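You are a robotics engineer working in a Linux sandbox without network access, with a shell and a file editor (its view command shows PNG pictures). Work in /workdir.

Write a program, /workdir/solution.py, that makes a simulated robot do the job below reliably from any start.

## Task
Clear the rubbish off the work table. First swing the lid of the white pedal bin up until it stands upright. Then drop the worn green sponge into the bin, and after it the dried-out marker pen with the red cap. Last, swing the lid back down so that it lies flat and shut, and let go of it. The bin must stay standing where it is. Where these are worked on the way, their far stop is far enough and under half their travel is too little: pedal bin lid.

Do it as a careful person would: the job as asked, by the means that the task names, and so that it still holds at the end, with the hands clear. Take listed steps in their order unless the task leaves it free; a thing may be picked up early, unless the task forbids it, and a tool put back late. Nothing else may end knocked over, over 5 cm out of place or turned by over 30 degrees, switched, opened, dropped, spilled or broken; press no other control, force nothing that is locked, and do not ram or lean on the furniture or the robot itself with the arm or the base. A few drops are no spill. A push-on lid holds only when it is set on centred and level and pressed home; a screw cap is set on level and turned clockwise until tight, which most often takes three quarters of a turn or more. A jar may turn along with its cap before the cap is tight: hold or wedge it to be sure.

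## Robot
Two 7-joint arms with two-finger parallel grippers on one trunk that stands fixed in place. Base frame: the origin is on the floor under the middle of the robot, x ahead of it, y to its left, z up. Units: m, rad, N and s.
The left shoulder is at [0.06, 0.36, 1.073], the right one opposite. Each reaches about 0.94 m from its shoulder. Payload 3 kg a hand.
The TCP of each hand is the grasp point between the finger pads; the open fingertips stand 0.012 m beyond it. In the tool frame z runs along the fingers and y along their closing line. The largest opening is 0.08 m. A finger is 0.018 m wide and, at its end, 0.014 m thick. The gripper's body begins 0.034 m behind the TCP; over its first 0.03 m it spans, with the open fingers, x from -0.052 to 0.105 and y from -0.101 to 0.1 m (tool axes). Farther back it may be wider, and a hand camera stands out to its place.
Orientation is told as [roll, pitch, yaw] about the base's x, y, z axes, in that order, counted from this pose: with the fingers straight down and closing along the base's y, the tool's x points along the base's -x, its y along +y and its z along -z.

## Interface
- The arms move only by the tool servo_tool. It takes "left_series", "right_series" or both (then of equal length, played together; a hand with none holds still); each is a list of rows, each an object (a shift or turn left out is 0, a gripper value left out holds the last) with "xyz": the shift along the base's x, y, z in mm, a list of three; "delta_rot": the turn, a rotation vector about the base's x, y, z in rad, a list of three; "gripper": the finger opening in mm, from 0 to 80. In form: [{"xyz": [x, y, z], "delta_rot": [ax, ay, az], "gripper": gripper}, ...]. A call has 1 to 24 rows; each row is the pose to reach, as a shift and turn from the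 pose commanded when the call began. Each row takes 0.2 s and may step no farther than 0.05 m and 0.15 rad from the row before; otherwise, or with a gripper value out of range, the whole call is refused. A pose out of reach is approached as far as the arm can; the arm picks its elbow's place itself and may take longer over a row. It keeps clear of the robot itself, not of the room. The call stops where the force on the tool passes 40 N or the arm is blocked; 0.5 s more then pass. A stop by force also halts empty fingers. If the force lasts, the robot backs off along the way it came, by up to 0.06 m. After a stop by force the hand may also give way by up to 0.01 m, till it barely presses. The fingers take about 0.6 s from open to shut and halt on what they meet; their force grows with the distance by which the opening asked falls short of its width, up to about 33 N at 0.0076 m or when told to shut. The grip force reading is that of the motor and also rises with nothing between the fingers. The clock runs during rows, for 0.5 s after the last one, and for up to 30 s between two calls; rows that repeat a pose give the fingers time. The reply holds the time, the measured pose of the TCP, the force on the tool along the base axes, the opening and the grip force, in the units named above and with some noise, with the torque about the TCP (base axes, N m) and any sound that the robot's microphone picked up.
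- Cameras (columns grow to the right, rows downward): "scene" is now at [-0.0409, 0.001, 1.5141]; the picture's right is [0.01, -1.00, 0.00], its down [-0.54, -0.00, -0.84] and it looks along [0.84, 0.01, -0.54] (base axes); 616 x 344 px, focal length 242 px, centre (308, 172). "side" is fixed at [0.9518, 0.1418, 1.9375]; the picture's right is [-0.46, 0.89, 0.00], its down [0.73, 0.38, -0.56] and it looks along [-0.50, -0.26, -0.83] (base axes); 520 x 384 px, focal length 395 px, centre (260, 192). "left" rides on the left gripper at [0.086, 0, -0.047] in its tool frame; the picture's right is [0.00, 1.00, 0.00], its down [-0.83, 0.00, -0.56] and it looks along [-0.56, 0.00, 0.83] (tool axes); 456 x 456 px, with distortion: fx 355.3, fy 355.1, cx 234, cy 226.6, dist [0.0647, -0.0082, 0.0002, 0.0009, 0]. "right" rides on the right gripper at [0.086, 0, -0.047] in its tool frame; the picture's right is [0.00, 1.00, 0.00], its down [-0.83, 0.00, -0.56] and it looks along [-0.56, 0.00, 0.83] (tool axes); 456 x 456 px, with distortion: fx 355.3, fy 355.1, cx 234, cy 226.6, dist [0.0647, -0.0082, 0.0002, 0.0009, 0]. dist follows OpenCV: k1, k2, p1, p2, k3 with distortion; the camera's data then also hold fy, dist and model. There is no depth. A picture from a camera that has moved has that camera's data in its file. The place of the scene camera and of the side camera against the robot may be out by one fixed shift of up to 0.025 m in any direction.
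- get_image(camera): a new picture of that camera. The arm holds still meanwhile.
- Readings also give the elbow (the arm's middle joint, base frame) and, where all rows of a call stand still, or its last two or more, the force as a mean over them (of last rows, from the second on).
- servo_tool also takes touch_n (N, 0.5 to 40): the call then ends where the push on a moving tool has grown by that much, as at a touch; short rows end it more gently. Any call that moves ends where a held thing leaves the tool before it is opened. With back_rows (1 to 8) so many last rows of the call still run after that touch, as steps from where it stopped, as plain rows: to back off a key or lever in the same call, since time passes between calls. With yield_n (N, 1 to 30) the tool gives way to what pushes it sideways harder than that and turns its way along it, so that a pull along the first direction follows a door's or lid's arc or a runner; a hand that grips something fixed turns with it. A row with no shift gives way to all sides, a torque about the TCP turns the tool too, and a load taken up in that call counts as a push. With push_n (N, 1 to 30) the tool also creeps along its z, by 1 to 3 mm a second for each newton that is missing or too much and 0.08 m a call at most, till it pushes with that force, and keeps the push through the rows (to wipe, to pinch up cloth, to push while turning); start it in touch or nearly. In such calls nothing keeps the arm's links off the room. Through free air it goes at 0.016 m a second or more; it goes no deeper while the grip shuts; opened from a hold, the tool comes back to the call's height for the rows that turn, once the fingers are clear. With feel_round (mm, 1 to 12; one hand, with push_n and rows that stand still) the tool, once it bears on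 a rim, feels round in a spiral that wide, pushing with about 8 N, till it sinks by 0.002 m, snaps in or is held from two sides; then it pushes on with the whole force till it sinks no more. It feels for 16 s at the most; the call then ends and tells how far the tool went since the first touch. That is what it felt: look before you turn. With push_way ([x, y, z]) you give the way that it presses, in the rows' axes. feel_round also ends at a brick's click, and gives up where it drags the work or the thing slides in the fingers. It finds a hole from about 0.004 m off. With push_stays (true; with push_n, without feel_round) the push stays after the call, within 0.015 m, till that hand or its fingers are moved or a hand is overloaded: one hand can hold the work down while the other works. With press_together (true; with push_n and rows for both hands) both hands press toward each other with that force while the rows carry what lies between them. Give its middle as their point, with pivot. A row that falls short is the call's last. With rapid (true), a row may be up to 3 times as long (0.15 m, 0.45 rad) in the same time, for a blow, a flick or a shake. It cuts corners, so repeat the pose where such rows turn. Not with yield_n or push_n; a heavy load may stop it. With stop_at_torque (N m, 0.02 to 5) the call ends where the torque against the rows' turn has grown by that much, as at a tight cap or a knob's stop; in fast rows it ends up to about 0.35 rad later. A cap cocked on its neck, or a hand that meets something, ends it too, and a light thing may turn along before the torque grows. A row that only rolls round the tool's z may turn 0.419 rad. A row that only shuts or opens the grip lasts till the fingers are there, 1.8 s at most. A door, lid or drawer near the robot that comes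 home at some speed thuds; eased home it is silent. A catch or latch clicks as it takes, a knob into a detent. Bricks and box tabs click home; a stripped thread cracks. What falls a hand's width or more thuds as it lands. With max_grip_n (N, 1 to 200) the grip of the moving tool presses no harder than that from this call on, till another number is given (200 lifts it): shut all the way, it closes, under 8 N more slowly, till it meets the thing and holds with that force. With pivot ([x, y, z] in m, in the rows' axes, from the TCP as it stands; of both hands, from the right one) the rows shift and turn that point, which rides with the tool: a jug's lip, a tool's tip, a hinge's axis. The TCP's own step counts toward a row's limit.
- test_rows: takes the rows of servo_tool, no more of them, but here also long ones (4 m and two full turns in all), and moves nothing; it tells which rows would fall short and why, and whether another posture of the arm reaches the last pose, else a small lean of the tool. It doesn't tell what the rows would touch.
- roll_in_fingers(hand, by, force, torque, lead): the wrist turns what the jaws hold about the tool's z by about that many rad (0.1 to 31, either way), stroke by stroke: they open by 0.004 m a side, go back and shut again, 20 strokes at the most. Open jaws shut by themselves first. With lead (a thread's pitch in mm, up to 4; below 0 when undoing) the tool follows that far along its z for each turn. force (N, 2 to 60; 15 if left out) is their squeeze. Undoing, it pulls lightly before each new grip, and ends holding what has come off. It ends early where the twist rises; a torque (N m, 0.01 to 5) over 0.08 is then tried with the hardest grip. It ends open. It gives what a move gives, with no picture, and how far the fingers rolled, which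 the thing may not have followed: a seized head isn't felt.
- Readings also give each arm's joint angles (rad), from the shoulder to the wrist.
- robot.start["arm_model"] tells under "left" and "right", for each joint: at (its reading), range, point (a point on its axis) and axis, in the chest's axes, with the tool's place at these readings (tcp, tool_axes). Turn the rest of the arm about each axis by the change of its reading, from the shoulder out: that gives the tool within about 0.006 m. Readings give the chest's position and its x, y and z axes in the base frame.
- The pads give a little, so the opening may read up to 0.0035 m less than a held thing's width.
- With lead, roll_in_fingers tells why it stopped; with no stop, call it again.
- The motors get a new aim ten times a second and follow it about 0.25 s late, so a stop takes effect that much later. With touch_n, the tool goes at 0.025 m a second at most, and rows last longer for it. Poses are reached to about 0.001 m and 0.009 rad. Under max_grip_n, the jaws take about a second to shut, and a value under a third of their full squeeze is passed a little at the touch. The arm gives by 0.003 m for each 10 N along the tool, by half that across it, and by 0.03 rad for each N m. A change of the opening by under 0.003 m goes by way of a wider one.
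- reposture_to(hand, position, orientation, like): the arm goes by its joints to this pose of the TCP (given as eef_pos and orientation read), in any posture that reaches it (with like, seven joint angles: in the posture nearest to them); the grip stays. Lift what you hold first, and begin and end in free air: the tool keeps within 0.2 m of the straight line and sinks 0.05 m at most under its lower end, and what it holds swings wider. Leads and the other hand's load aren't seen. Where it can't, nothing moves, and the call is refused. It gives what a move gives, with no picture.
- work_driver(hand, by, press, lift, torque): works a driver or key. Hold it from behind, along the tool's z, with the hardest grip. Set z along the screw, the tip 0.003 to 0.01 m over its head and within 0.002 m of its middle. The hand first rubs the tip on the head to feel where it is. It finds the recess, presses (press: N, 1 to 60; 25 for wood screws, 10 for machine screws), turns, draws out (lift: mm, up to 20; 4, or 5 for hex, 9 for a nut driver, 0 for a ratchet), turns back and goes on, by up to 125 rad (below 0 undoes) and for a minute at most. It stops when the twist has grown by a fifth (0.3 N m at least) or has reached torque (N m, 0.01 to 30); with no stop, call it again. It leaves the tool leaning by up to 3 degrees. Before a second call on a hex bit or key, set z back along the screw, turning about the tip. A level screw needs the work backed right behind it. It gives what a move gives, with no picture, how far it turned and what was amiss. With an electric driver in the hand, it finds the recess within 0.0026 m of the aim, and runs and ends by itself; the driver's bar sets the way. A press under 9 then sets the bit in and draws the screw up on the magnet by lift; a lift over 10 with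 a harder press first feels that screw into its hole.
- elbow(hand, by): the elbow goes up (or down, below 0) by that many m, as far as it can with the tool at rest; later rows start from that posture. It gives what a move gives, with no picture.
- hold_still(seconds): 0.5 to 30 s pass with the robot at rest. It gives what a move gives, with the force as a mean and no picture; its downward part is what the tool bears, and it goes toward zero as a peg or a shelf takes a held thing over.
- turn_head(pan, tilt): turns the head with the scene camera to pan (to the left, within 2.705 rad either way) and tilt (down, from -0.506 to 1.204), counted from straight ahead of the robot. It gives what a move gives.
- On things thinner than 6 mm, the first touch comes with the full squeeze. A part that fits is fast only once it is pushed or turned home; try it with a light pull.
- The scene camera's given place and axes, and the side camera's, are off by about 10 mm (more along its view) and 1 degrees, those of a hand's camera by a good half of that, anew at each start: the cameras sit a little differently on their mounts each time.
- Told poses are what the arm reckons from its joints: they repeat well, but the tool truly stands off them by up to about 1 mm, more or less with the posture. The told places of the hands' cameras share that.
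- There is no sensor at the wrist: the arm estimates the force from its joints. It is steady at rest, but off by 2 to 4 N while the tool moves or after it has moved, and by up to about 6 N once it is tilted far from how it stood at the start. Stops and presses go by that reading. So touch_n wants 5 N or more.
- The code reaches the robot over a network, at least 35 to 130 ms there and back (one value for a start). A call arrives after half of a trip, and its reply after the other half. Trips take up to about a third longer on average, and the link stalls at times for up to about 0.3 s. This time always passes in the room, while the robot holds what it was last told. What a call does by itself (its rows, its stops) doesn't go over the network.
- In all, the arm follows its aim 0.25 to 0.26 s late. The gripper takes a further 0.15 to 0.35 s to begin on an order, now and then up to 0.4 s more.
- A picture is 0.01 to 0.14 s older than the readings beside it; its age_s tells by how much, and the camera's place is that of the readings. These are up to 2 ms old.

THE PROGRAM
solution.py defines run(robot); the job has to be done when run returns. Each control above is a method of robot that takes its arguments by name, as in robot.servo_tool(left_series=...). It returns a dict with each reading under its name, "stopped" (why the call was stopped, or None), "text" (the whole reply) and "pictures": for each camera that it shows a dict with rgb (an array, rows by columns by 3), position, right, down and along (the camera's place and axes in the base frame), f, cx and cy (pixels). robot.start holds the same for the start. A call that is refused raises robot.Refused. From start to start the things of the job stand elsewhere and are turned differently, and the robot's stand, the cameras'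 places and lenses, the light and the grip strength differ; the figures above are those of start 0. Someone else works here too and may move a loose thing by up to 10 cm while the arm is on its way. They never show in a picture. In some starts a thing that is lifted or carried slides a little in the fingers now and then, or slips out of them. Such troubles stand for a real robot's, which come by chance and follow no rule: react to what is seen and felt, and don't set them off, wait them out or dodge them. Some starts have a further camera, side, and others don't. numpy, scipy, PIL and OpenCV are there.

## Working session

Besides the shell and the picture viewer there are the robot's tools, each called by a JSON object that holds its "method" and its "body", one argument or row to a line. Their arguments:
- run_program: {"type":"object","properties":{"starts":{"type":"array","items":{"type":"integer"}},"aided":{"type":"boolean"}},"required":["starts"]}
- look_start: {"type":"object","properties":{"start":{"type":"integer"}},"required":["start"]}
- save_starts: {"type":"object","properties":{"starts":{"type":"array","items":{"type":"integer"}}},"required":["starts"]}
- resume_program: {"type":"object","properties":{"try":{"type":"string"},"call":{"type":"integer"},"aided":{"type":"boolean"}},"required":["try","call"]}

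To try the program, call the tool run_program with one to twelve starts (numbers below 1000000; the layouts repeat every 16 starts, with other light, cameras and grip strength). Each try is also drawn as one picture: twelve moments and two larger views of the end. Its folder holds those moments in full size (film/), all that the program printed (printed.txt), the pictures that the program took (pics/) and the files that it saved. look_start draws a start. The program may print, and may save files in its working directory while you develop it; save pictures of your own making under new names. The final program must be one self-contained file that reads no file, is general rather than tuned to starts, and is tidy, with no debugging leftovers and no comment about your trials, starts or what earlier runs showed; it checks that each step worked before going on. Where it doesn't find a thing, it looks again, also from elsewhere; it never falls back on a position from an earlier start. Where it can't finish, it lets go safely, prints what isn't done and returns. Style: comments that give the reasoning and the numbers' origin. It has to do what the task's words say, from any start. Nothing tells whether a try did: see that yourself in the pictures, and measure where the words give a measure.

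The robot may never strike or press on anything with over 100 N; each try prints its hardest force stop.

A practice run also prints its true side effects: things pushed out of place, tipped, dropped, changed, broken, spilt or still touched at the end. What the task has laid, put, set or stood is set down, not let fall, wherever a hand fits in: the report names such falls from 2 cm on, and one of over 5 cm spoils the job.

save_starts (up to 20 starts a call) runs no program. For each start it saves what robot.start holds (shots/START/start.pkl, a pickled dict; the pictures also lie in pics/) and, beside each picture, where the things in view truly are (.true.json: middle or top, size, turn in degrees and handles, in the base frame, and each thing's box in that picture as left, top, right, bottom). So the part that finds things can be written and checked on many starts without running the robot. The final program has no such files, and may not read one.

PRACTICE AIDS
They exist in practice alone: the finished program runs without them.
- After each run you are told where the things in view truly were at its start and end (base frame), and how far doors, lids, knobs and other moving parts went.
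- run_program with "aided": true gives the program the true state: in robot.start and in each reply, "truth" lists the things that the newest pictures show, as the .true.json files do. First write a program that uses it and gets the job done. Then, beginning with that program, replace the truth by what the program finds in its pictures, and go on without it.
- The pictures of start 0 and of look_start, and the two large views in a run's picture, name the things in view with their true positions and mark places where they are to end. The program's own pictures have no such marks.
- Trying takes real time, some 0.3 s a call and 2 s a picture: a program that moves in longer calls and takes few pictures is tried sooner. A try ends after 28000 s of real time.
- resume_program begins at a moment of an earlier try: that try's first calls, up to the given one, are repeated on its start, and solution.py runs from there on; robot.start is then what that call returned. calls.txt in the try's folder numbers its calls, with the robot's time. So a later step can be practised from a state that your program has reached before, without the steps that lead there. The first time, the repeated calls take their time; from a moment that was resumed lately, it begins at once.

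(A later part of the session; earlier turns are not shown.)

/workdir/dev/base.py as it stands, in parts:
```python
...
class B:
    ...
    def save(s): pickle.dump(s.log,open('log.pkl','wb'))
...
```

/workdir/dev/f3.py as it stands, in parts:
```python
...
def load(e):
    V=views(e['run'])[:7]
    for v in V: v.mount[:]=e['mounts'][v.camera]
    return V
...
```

{"method": "run_program", "body": {
  "starts": [96,97,98,99,100,101,102,103]
}}

```text
start 96: the program ran to its end; ended at 226 s after 129 calls; force stops 0; side effects: none; picture: runs/040_start96/film.png
truly, at the start (base frame, m): pedal bin lid middle [0.599, -0.05, 1.063], turned to -0.0 degrees (shut 0.0, open 94.0); sponge middle [0.545, -0.48, 0.716]; pedal bin middle [0.6, -0.05, 0.872], turned -90.0 degrees; marker pen middle [0.595, 0.188, 0.709], turned -147.0 degrees
truly, at the end (base frame, m): pedal bin lid middle [0.599, -0.05, 1.063], turned to -0.0 degrees (shut 0.0, open 94.0); sponge middle [0.608, -0.031, 0.74]; pedal bin middle [0.6, -0.05, 0.872], turned -90.0 degrees; marker pen middle [0.659, -0.076, 0.732], turned -138.0 degrees
truly, parts that move: pedal bin lid turns from 0 (shut) to 94 (open) degrees: -0 at the start, -0 to 94 on the way, -0 at the end; pedal turns from 0 (shut) to 6 (open) degrees: -0 at the start, -0 to -0 on the way, -0 at the end; kitchen scale tare button slides from 0 (shut) to 2 (open) mm: -0 at the start, -0 to -0 on the way, -0 at the end
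Done: the sponge and the marker pen are in the bin, and its lid is shut.

start 97: the program ran to its end; ended at 240 s after 143 calls; force stops 0; side effects: none; picture: runs/040_start97/film.png
truly, at the start (base frame, m): pedal bin lid middle [0.599, 0.0, 1.063], turned to -0.0 degrees (shut 0.0, open 94.0); sponge middle [0.559, -0.299, 0.716]; pedal bin middle [0.6, 0.0, 0.872], turned -90.0 degrees; marker pen middle [0.584, 0.28, 0.709], turned 146.0 degrees
truly, at the end (base frame, m): pedal bin lid middle [0.599, 0.0, 1.063], turned to -0.0 degrees (shut 0.0, open 94.0); sponge middle [0.598, -0.013, 0.74]; pedal bin middle [0.6, 0.0, 0.872], turned -90.0 degrees; marker pen middle [0.567, 0.051, 0.734], turned -146.0 degrees
truly, parts that move: pedal bin lid turns from 0 (shut) to 94 (open) degrees: -0 at the start, -0 to 94 on the way, -0 at the end; pedal turns from 0 (shut) to 6 (open) degrees: -0 at the start, -0 to -0 on the way, -0 at the end; kitchen scale tare button slides from 0 (shut) to 2 (open) mm: -0 at the start, -0 to -0 on the way, -0 at the end
Done: the sponge and the marker pen are in the bin, and its lid is shut.

start 98: the program ran to its end; ended at 233 s after 141 calls; force stops 0; side effects: none; picture: runs/040_start98/film.png
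truly, at the start (base frame, m): pedal bin lid middle [0.599, 0.05, 1.063], turned to -0.0 degrees (shut 0.0, open 94.0); sponge middle [0.678, -0.162, 0.716]; pedal bin middle [0.6, 0.05, 0.872], turned -90.0 degrees; marker pen middle [0.615, 0.352, 0.709], turned -15.0 degrees
truly, at the end (base frame, m): pedal bin lid middle [0.6, 0.05, 1.063], turned to -0.0 degrees (shut 0.0, open 94.0); sponge middle [0.608, 0.043, 0.74]; pedal bin middle [0.601, 0.05, 0.872], turned -90.0 degrees; marker pen middle [0.579, 0.042, 0.765], turned 49.0 degrees
truly, parts that move: pedal bin lid turns from 0 (shut) to 94 (open) degrees: -0 at the start, -0 to 94 on the way, -0 at the end; pedal turns from 0 (shut) to 6 (open) degrees: -0 at the start, -0 to -0 on the way, -0 at the end; kitchen scale tare button slides from 0 (shut) to 2 (open) mm: -0 at the start, -0 to -0 on the way, -0 at the end
Done: the sponge and the marker pen are in the bin, and its lid is shut.

start 99: the program ran to its end; ended at 224 s after 130 calls; force stops 0; side effects: none; picture: runs/040_start99/film.png
truly, at the start (base frame, m): pedal bin lid middle [0.599, -0.05, 1.063], turned to -0.0 degrees (shut 0.0, open 94.0); sponge middle [0.586, -0.383, 0.716]; pedal bin middle [0.6, -0.05, 0.872], turned -90.0 degrees; marker pen middle [0.526, 0.246, 0.709], turned -171.0 degrees
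truly, at the end (base frame, m): pedal bin lid middle [0.599, -0.05, 1.063], turned to -0.0 degrees (shut 0.0, open 94.0); sponge middle [0.576, -0.061, 0.74]; pedal bin middle [0.6, -0.05, 0.872], turned -90.0 degrees; marker pen middle [0.617, -0.042, 0.763], turned -149.0 degrees
truly, parts that move: pedal bin lid turns from 0 (shut) to 94 (open) degrees: -0 at the start, -0 to 94 on the way, -0 at the end; pedal turns from 0 (shut) to 6 (open) degrees: -0 at the start, -0 to -0 on the way, -0 at the end; kitchen scale tare button slides from 0 (shut) to 2 (open) mm: -0 at the start, -0 to -0 on the way, -0 at the end
Done: the sponge and the marker pen are in the bin, and its lid is shut.

start 100: the program ran to its end; ended at 222 s after 132 calls; force stops 0; side effects: none; picture: runs/040_start100/film.png
truly, at the start (base frame, m): pedal bin lid middle [0.568, -0.086, 1.063], turned to -0.0 degrees (shut 0.0, open 94.0); sponge middle [0.689, -0.362, 0.716]; pedal bin middle [0.569, -0.086, 0.872], turned -88.0 degrees; marker pen middle [0.509, 0.155, 0.709], turned -72.0 degrees
truly, at the end (base frame, m): pedal bin lid middle [0.568, -0.086, 1.063], turned to -0.0 degrees (shut 0.0, open 94.0); sponge middle [0.555, -0.133, 0.74]; pedal bin middle [0.569, -0.086, 0.872], turned -87.0 degrees; marker pen middle [0.583, -0.002, 0.733], turned -11.0 degrees
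truly, parts that move: pedal bin lid turns from 0 (shut) to 94 (open) degrees: -0 at the start, -0 to 94 on the way, -0 at the end; pedal turns from 0 (shut) to 6 (open) degrees: -0 at the start, -0 to -0 on the way, -0 at the end; kitchen scale tare button slides from 0 (shut) to 2 (open) mm: -0 at the start, -0 to -0 on the way, -0 at the end
Done: the sponge and the marker pen are in the bin, and its lid is shut.

start 101: the program ran to its end; ended at 227 s after 127 calls; force stops 0; side effects: none; picture: runs/040_start101/film.png
truly, at the start (base frame, m): pedal bin lid middle [0.599, -0.05, 1.063], turned to -0.0 degrees (shut 0.0, open 94.0); sponge middle [0.59, -0.393, 0.716]; pedal bin middle [0.6, -0.05, 0.872], turned -90.0 degrees; marker pen middle [0.642, 0.143, 0.709], turned 138.0 degrees
truly, at the end (base frame, m): pedal bin lid middle [0.599, -0.05, 1.063], turned to -0.0 degrees (shut 0.0, open 94.0); sponge middle [0.596, -0.035, 0.74]; pedal bin middle [0.6, -0.05, 0.872], turned -90.0 degrees; marker pen middle [0.522, -0.079, 0.732], turned 110.0 degrees
truly, parts that move: pedal bin lid turns from 0 (shut) to 94 (open) degrees: -0 at the start, -0 to 94 on the way, -0 at the end; pedal turns from 0 (shut) to 6 (open) degrees: -0 at the start, -0 to -0 on the way, -0 at the end; kitchen scale tare button slides from 0 (shut) to 2 (open) mm: -0 at the start, -0 to -0 on the way, -0 at the end
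Done: the sponge and the marker pen are in the bin, and its lid is shut.

start 102: the program ran to its end; ended at 260 s after 145 calls; force stops 0; side effects: none; picture: runs/040_start102/film.png
truly, at the start (base frame, m): pedal bin lid middle [0.649, -0.05, 1.063], turned to -0.0 degrees (shut 0.0, open 94.0); sponge middle [0.692, -0.263, 0.716]; pedal bin middle [0.65, -0.05, 0.872], turned -90.0 degrees; marker pen middle [0.757, 0.217, 0.709], turned -164.0 degrees
truly, at the end (base frame, m): pedal bin lid middle [0.649, -0.05, 1.063], turned to -0.0 degrees (shut 0.0, open 94.0); sponge middle [0.696, -0.039, 0.74]; pedal bin middle [0.65, -0.05, 0.872], turned -90.0 degrees; marker pen middle [0.608, -0.077, 0.733], turned -50.0 degrees
truly, parts that move: pedal bin lid turns from 0 (shut) to 94 (open) degrees: -0 at the start, -0 to 94 on the way, -0 at the end; pedal turns from 0 (shut) to 6 (open) degrees: -0 at the start, -0 to -0 on the way, -0 at the end; kitchen scale tare button slides from 0 (shut) to 2 (open) mm: -0 at the start, -0 to -0 on the way, -0 at the end
Done: the sponge and the marker pen are in the bin, and its lid is shut.

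start 103: the program ran to its end; ended at 229 s after 132 calls; force stops 0; side effects: none; picture: runs/040_start103/film.png
truly, at the start (base frame, m): pedal bin lid middle [0.599, -0.1, 1.063], turned to -0.0 degrees (shut 0.0, open 94.0); sponge middle [0.528, -0.365, 0.716]; pedal bin middle [0.6, -0.1, 0.872], turned -90.0 degrees; marker pen middle [0.558, 0.131, 0.709], turned 104.0 degrees
truly, at the end (base frame, m): pedal bin lid middle [0.599, -0.1, 1.063], turned to -0.0 degrees (shut 0.0, open 94.0); sponge middle [0.592, -0.099, 0.74]; pedal bin middle [0.6, -0.1, 0.872], turned -90.0 degrees; marker pen middle [0.598, -0.1, 0.765], turned 148.0 degrees
truly, parts that move: pedal bin lid turns from 0 (shut) to 94 (open) degrees: -0 at the start, -0 to 94 on the way, -0 at the end; pedal turns from 0 (shut) to 6 (open) degrees: -0 at the start, -0 to -0 on the way, -0 at the end; kitchen scale tare button slides from 0 (shut) to 2 (open) mm: -0 at the start, -0 to -0 on the way, -0 at the end
Done: the sponge and the marker pen are in the bin, and its lid is shut.
```

```bash
cd /workdir && md5sum solution.py dev/final_g.py; ls -d runs/04*
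```

```text
2ae72e8ef0ba0db008c82f1e10ba5535  solution.py
2ae72e8ef0ba0db008c82f1e10ba5535  dev/final_g.py
runs/040_start100
runs/040_start101
runs/040_start102
runs/040_start103
runs/040_start96
runs/040_start97
runs/040_start98
runs/040_start99
```

{"method": "run_program", "body": {
  "starts": [120,105,106,107,108,109,110,111]
}}

```text
start 120: the program ran to its end; ended at 223 s after 129 calls; force stops 0; side effects: none; picture: runs/041_start120/film.png
truly, at the start (base frame, m): pedal bin lid middle [0.577, -0.107, 1.063], turned to -0.0 degrees (shut 0.0, open 94.0); sponge middle [0.662, -0.557, 0.716]; pedal bin middle [0.577, -0.108, 0.872], turned -174.0 degrees; marker pen middle [0.658, 0.106, 0.709], turned 28.0 degrees
truly, at the end (base frame, m): pedal bin lid middle [0.577, -0.107, 1.063], turned to -0.0 degrees (shut 0.0, open 94.0); sponge middle [0.568, -0.086, 0.74]; pedal bin middle [0.577, -0.108, 0.872], turned -174.0 degrees; marker pen middle [0.6, -0.144, 0.732], turned 35.0 degrees
truly, parts that move: pedal bin lid turns from 0 (shut) to 94 (open) degrees: -0 at the start, -0 to 94 on the way, -0 at the end; pedal turns from 0 (shut) to 6 (open) degrees: -0 at the start, -0 to -0 on the way, -0 at the end; kitchen scale tare button slides from 0 (shut) to 2 (open) mm: -0 at the start, -0 to -0 on the way, -0 at the end
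Done: the sponge and the marker pen are in the bin, and its lid is shut.

start 105: the program ran to its end; ended at 227 s after 129 calls; force stops 0; side effects: none; picture: runs/041_start105/film.png
truly, at the start (base frame, m): pedal bin lid middle [0.599, 0.0, 1.063], turned to -0.0 degrees (shut 0.0, open 94.0); sponge middle [0.621, -0.466, 0.716]; pedal bin middle [0.6, 0.0, 0.872], turned -90.0 degrees; marker pen middle [0.696, 0.293, 0.709], turned 94.0 degrees
truly, at the end (base frame, m): pedal bin lid middle [0.599, 0.0, 1.063], turned to -0.0 degrees (shut 0.0, open 94.0); sponge middle [0.621, 0.002, 0.74]; pedal bin middle [0.6, 0.0, 0.872], turned -90.0 degrees; marker pen middle [0.629, -0.024, 0.765], turned 165.0 degrees
truly, parts that move: pedal bin lid turns from 0 (shut) to 94 (open) degrees: -0 at the start, -0 to 94 on the way, -0 at the end; pedal turns from 0 (shut) to 6 (open) degrees: -0 at the start, -0 to -0 on the way, -0 at the end; kitchen scale tare button slides from 0 (shut) to 2 (open) mm: -0 at the start, -0 to -0 on the way, -0 at the end
Done: the sponge and the marker pen are in the bin, and its lid is shut.

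start 106: the program ran to its end; ended at 227 s after 130 calls; force stops 0; side effects: none; picture: runs/041_start106/film.png
truly, at the start (base frame, m): pedal bin lid middle [0.649, 0.0, 1.063], turned to -0.0 degrees (shut 0.0, open 94.0); sponge middle [0.656, -0.199, 0.716]; pedal bin middle [0.65, 0.0, 0.872], turned -90.0 degrees; marker pen middle [0.685, 0.219, 0.709], turned -54.0 degrees
truly, at the end (base frame, m): pedal bin lid middle [0.649, 0.0, 1.063], turned to -0.0 degrees (shut 0.0, open 94.0); sponge middle [0.61, -0.007, 0.74]; pedal bin middle [0.65, 0.0, 0.872], turned -90.0 degrees; marker pen middle [0.698, 0.066, 0.733], turned -39.0 degrees
truly, parts that move: pedal bin lid turns from 0 (shut) to 94 (open) degrees: -0 at the start, -0 to 94 on the way, -0 at the end; pedal turns from 0 (shut) to 6 (open) degrees: -0 at the start, -0 to -0 on the way, -0 at the end; kitchen scale tare button slides from 0 (shut) to 2 (open) mm: -0 at the start, -0 to -0 on the way, -0 at the end
Done: the sponge and the marker pen are in the bin, and its lid is shut.

start 107: the program ran to its end; ended at 213 s after 133 calls; force stops 0; side effects: none; picture: runs/041_start107/film.png
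truly, at the start (base frame, m): pedal bin lid middle [0.599, 0.0, 1.063], turned to -0.0 degrees (shut 0.0, open 94.0); sponge middle [0.637, -0.248, 0.716]; pedal bin middle [0.6, 0.0, 0.872], turned -90.0 degrees; marker pen middle [0.524, 0.214, 0.709], turned -179.0 degrees
truly, at the end (base frame, m): pedal bin lid middle [0.601, 0.0, 1.063], turned to -0.0 degrees (shut 0.0, open 94.0); sponge middle [0.593, 0.002, 0.74]; pedal bin middle [0.602, 0.0, 0.872], turned -90.0 degrees; marker pen middle [0.6, 0.073, 0.732], turned 169.0 degrees
truly, parts that move: pedal bin lid turns from 0 (shut) to 94 (open) degrees: -0 at the start, -0 to 94 on the way, -0 at the end; pedal turns from 0 (shut) to 6 (open) degrees: -0 at the start, -0 to -0 on the way, -0 at the end; kitchen scale tare button slides from 0 (shut) to 2 (open) mm: -0 at the start, -0 to -0 on the way, -0 at the end
Done: the sponge and the marker pen are in the bin, and its lid is shut.

start 108: the program ran to its end; ended at 222 s after 133 calls; force stops 0; side effects: none; picture: runs/041_start108/film.png
truly, at the start (base frame, m): pedal bin lid middle [0.649, 0.0, 1.063], turned to -0.0 degrees (shut 0.0, open 94.0); sponge middle [0.605, -0.266, 0.716]; pedal bin middle [0.65, 0.0, 0.872], turned -90.0 degrees; marker pen middle [0.675, 0.256, 0.709], turned -50.0 degrees
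truly, at the end (base frame, m): pedal bin lid middle [0.649, 0.0, 1.063], turned to -0.0 degrees (shut 0.0, open 94.0); sponge middle [0.65, -0.001, 0.74]; pedal bin middle [0.65, 0.0, 0.872], turned -90.0 degrees; marker pen middle [0.65, -0.001, 0.765], turned -62.0 degrees
truly, parts that move: pedal bin lid turns from 0 (shut) to 94 (open) degrees: -0 at the start, -0 to 94 on the way, -0 at the end; pedal turns from 0 (shut) to 6 (open) degrees: -0 at the start, -0 to -0 on the way, -0 at the end; kitchen scale tare button slides from 0 (shut) to 2 (open) mm: -0 at the start, -0 to -0 on the way, -0 at the end
Done: the sponge and the marker pen are in the bin, and its lid is shut.

start 109: the program ran to its end; ended at 226 s after 129 calls; force stops 0; side effects: none; picture: runs/041_start109/film.png
truly, at the start (base frame, m): pedal bin lid middle [0.549, -0.1, 1.063], turned to -0.0 degrees (shut 0.0, open 94.0); sponge middle [0.458, -0.505, 0.716]; pedal bin middle [0.55, -0.1, 0.872], turned -90.0 degrees; marker pen middle [0.558, 0.151, 0.709], turned 173.0 degrees
truly, at the end (base frame, m): pedal bin lid middle [0.549, -0.1, 1.063], turned to -0.0 degrees (shut 0.0, open 94.0); sponge middle [0.556, -0.111, 0.74]; pedal bin middle [0.551, -0.1, 0.872], turned -90.0 degrees; marker pen middle [0.533, -0.021, 0.734], turned -171.0 degrees
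truly, parts that move: pedal bin lid turns from 0 (shut) to 94 (open) degrees: -0 at the start, -0 to 94 on the way, -0 at the end; pedal turns from 0 (shut) to 6 (open) degrees: -0 at the start, -0 to -0 on the way, -0 at the end; kitchen scale tare button slides from 0 (shut) to 2 (open) mm: -0 at the start, -0 to -0 on the way, -0 at the end
Done: the sponge and the marker pen are in the bin, and its lid is shut.

start 110: the program ran to its end; ended at 248 s after 145 calls; force stops 0; side effects: none; picture: runs/041_start110/film.png
truly, at the start (base frame, m): pedal bin lid middle [0.549, -0.05, 1.063], turned to -0.0 degrees (shut 0.0, open 94.0); sponge middle [0.464, -0.422, 0.716]; pedal bin middle [0.55, -0.05, 0.872], turned -90.0 degrees; marker pen middle [0.471, 0.232, 0.709], turned 54.0 degrees
truly, at the end (base frame, m): pedal bin lid middle [0.55, -0.051, 1.063], turned to -0.0 degrees (shut 0.0, open 94.0); sponge middle [0.563, -0.035, 0.74]; pedal bin middle [0.551, -0.051, 0.872], turned -90.0 degrees; marker pen middle [0.501, -0.061, 0.734], turned 127.0 degrees
truly, parts that move: pedal bin lid turns from 0 (shut) to 94 (open) degrees: -0 at the start, -0 to 94 on the way, -0 at the end; pedal turns from 0 (shut) to 6 (open) degrees: -0 at the start, -0 to -0 on the way, -0 at the end; kitchen scale tare button slides from 0 (shut) to 2 (open) mm: -0 at the start, -0 to -0 on the way, -0 at the end
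Done: the sponge and the marker pen are in the bin, and its lid is shut.

start 111: the program ran to its end; ended at 223 s after 127 calls; force stops 0; side effects: none; picture: runs/041_start111/film.png
truly, at the start (base frame, m): pedal bin lid middle [0.571, -0.114, 1.063], turned to -0.0 degrees (shut 0.0, open 94.0); sponge middle [0.581, -0.465, 0.716]; pedal bin middle [0.571, -0.113, 0.872], turned -5.0 degrees; marker pen middle [0.584, 0.22, 0.709], turned -21.0 degrees
truly, at the end (base frame, m): pedal bin lid middle [0.571, -0.114, 1.063], turned to -0.0 degrees (shut 0.0, open 94.0); sponge middle [0.552, -0.134, 0.74]; pedal bin middle [0.571, -0.113, 0.872], turned -5.0 degrees; marker pen middle [0.565, -0.06, 0.732], turned 17.0 degrees
truly, parts that move: pedal bin lid turns from 0 (shut) to 94 (open) degrees: -0 at the start, -0 to 94 on the way, -0 at the end; pedal turns from 0 (shut) to 6 (open) degrees: -0 at the start, -0 to -0 on the way, -0 at the end; kitchen scale tare button slides from 0 (shut) to 2 (open) mm: -0 at the start, -0 to -0 on the way, -0 at the end
Done: the sponge and the marker pen are in the bin, and its lid is shut.
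```

```bash
cd /workdir && python3 - <<'EOF'
from PIL import Image, ImageDraw
import glob,os,json
R=('040_start97','040_start98','040_start102','041_start110')
W=Image.new('RGB',(190*9,190*4))
for k,r in enumerate(R):
  P=[p for p in sorted(glob.glob(f'/workdir/runs/{r}/pics/*.png')) if p.endswith(('left.png','right.png')) and int(os.path.basename(p)[:3])>70 and json.load(open(p[:-3]+'json'))['position'][2]<1.0]
  print(r,[os.path.basename(p) for p in P])
  for i,p in enumerate(P[-9:]):
    im=Image.open(p).resize((190,190)); ImageDraw.Draw(im).text((4,4),r[4:]+' '+os.path.basename(p)[:-4],fill=(0,0,255)); W.paste(im,(190*i,190*k))
W.save('/tmp/mx.png')
EOF
md5sum solution.py dev/final_g.py; grep -nE "open\(|pickle|truth|json|start [0-9]|TODO|debug" solution.py
```

```text
040_start97 ['081_right.png', '085_right.png', '087_right.png', '114_left.png', '117_left.png', '123_left.png', '127_left.png', '131_left.png', '133_left.png']
040_start98 ['079_right.png', '083_right.png', '086_right.png', '113_left.png', '116_left.png', '122_left.png', '126_left.png', '130_left.png', '132_left.png']
040_start102 ['081_right.png', '084_right.png', '087_right.png', '112_left.png', '115_left.png', '121_left.png', '126_left.png', '130_left.png', '134_left.png', '136_left.png']
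041_start110 ['081_right.png', '085_right.png', '087_right.png', '111_left.png', '116_left.png', '119_left.png', '126_left.png', '130_left.png', '134_left.png', '136_left.png']
2ae72e8ef0ba0db008c82f1e10ba5535  solution.py
2ae72e8ef0ba0db008c82f1e10ba5535  dev/final_g.py
```

View /tmp/mx.png

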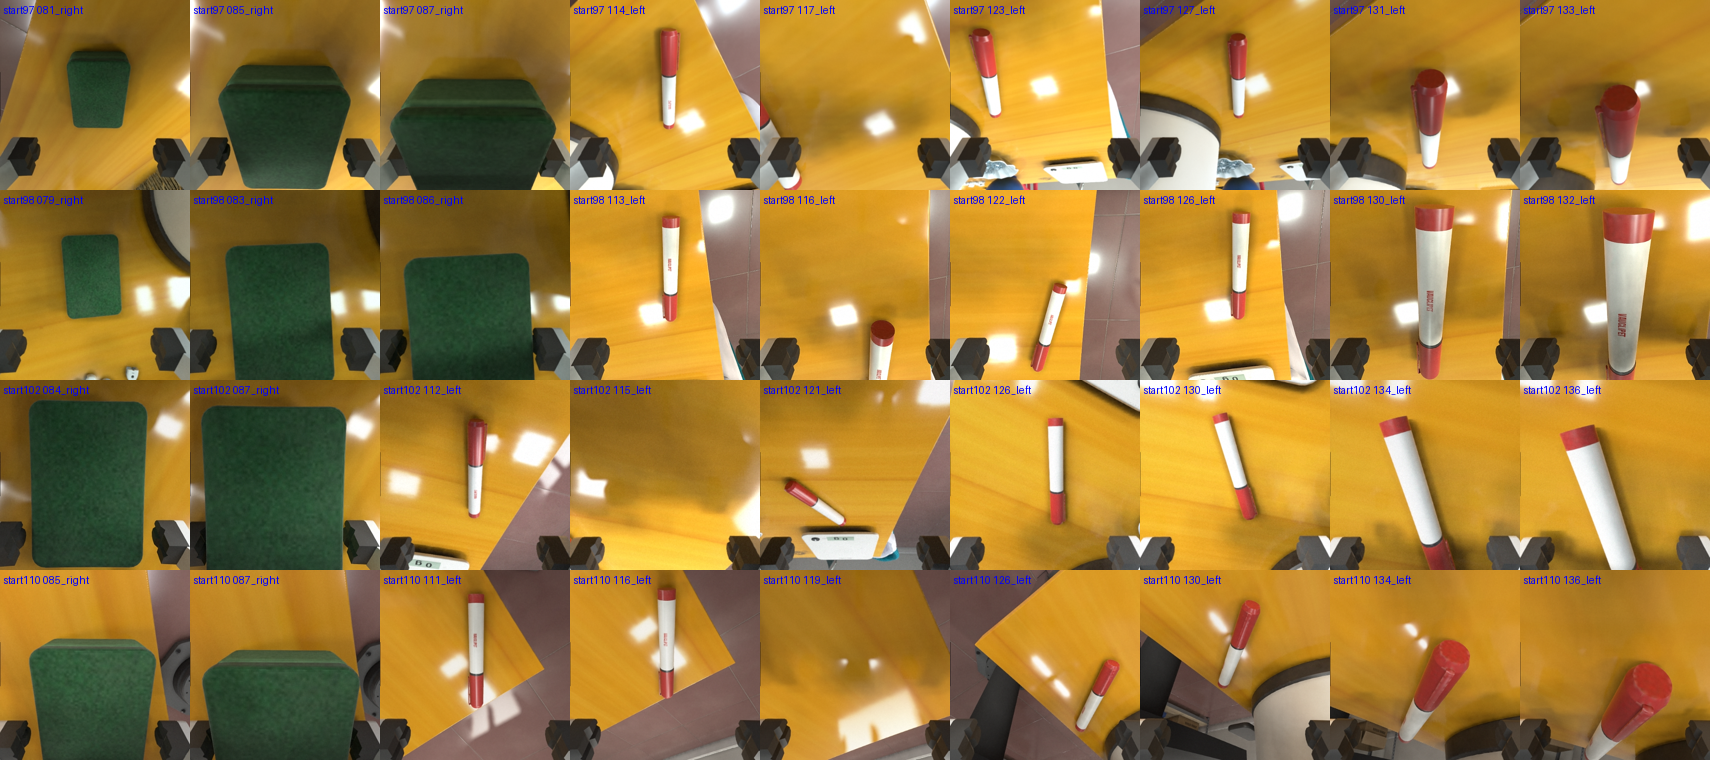

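View /workdir/runs/041_start111/film.png

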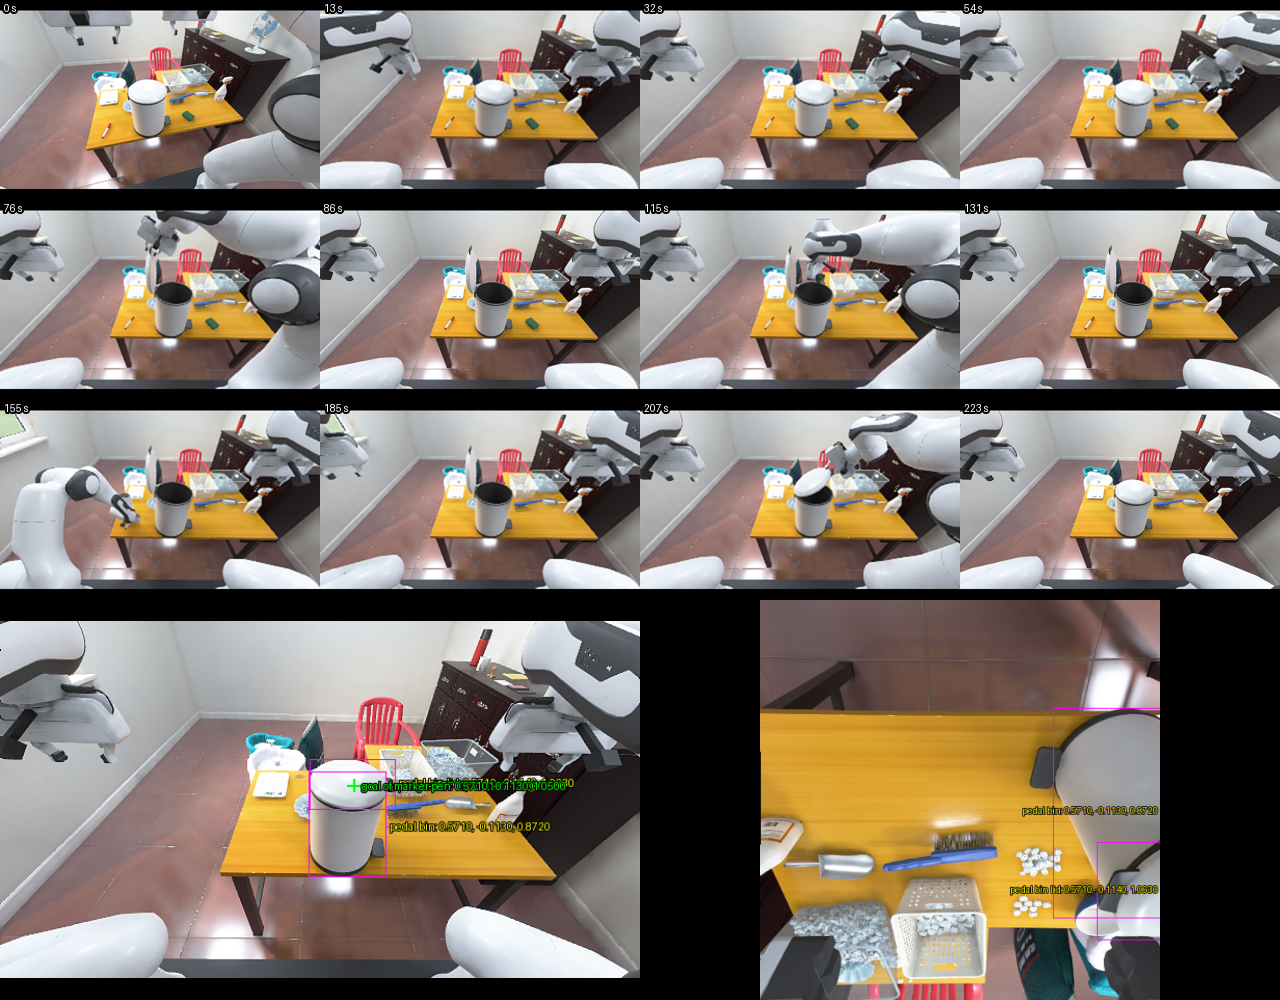

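```bash
cd /workdir && md5sum solution.py dev/final_g.py && python3 -m py_compile solution.py && echo compiles && wc -l solution.py && grep -nE "open\(|pickle|imread|imwrite|np\.load|np\.save|truth" solution.py; echo "grep rc: $?"
```

```text
2ae72e8ef0ba0db008c82f1e10ba5535  solution.py
2ae72e8ef0ba0db008c82f1e10ba5535  dev/final_g.py
compiles
1282 solution.py
grep rc: 1
```

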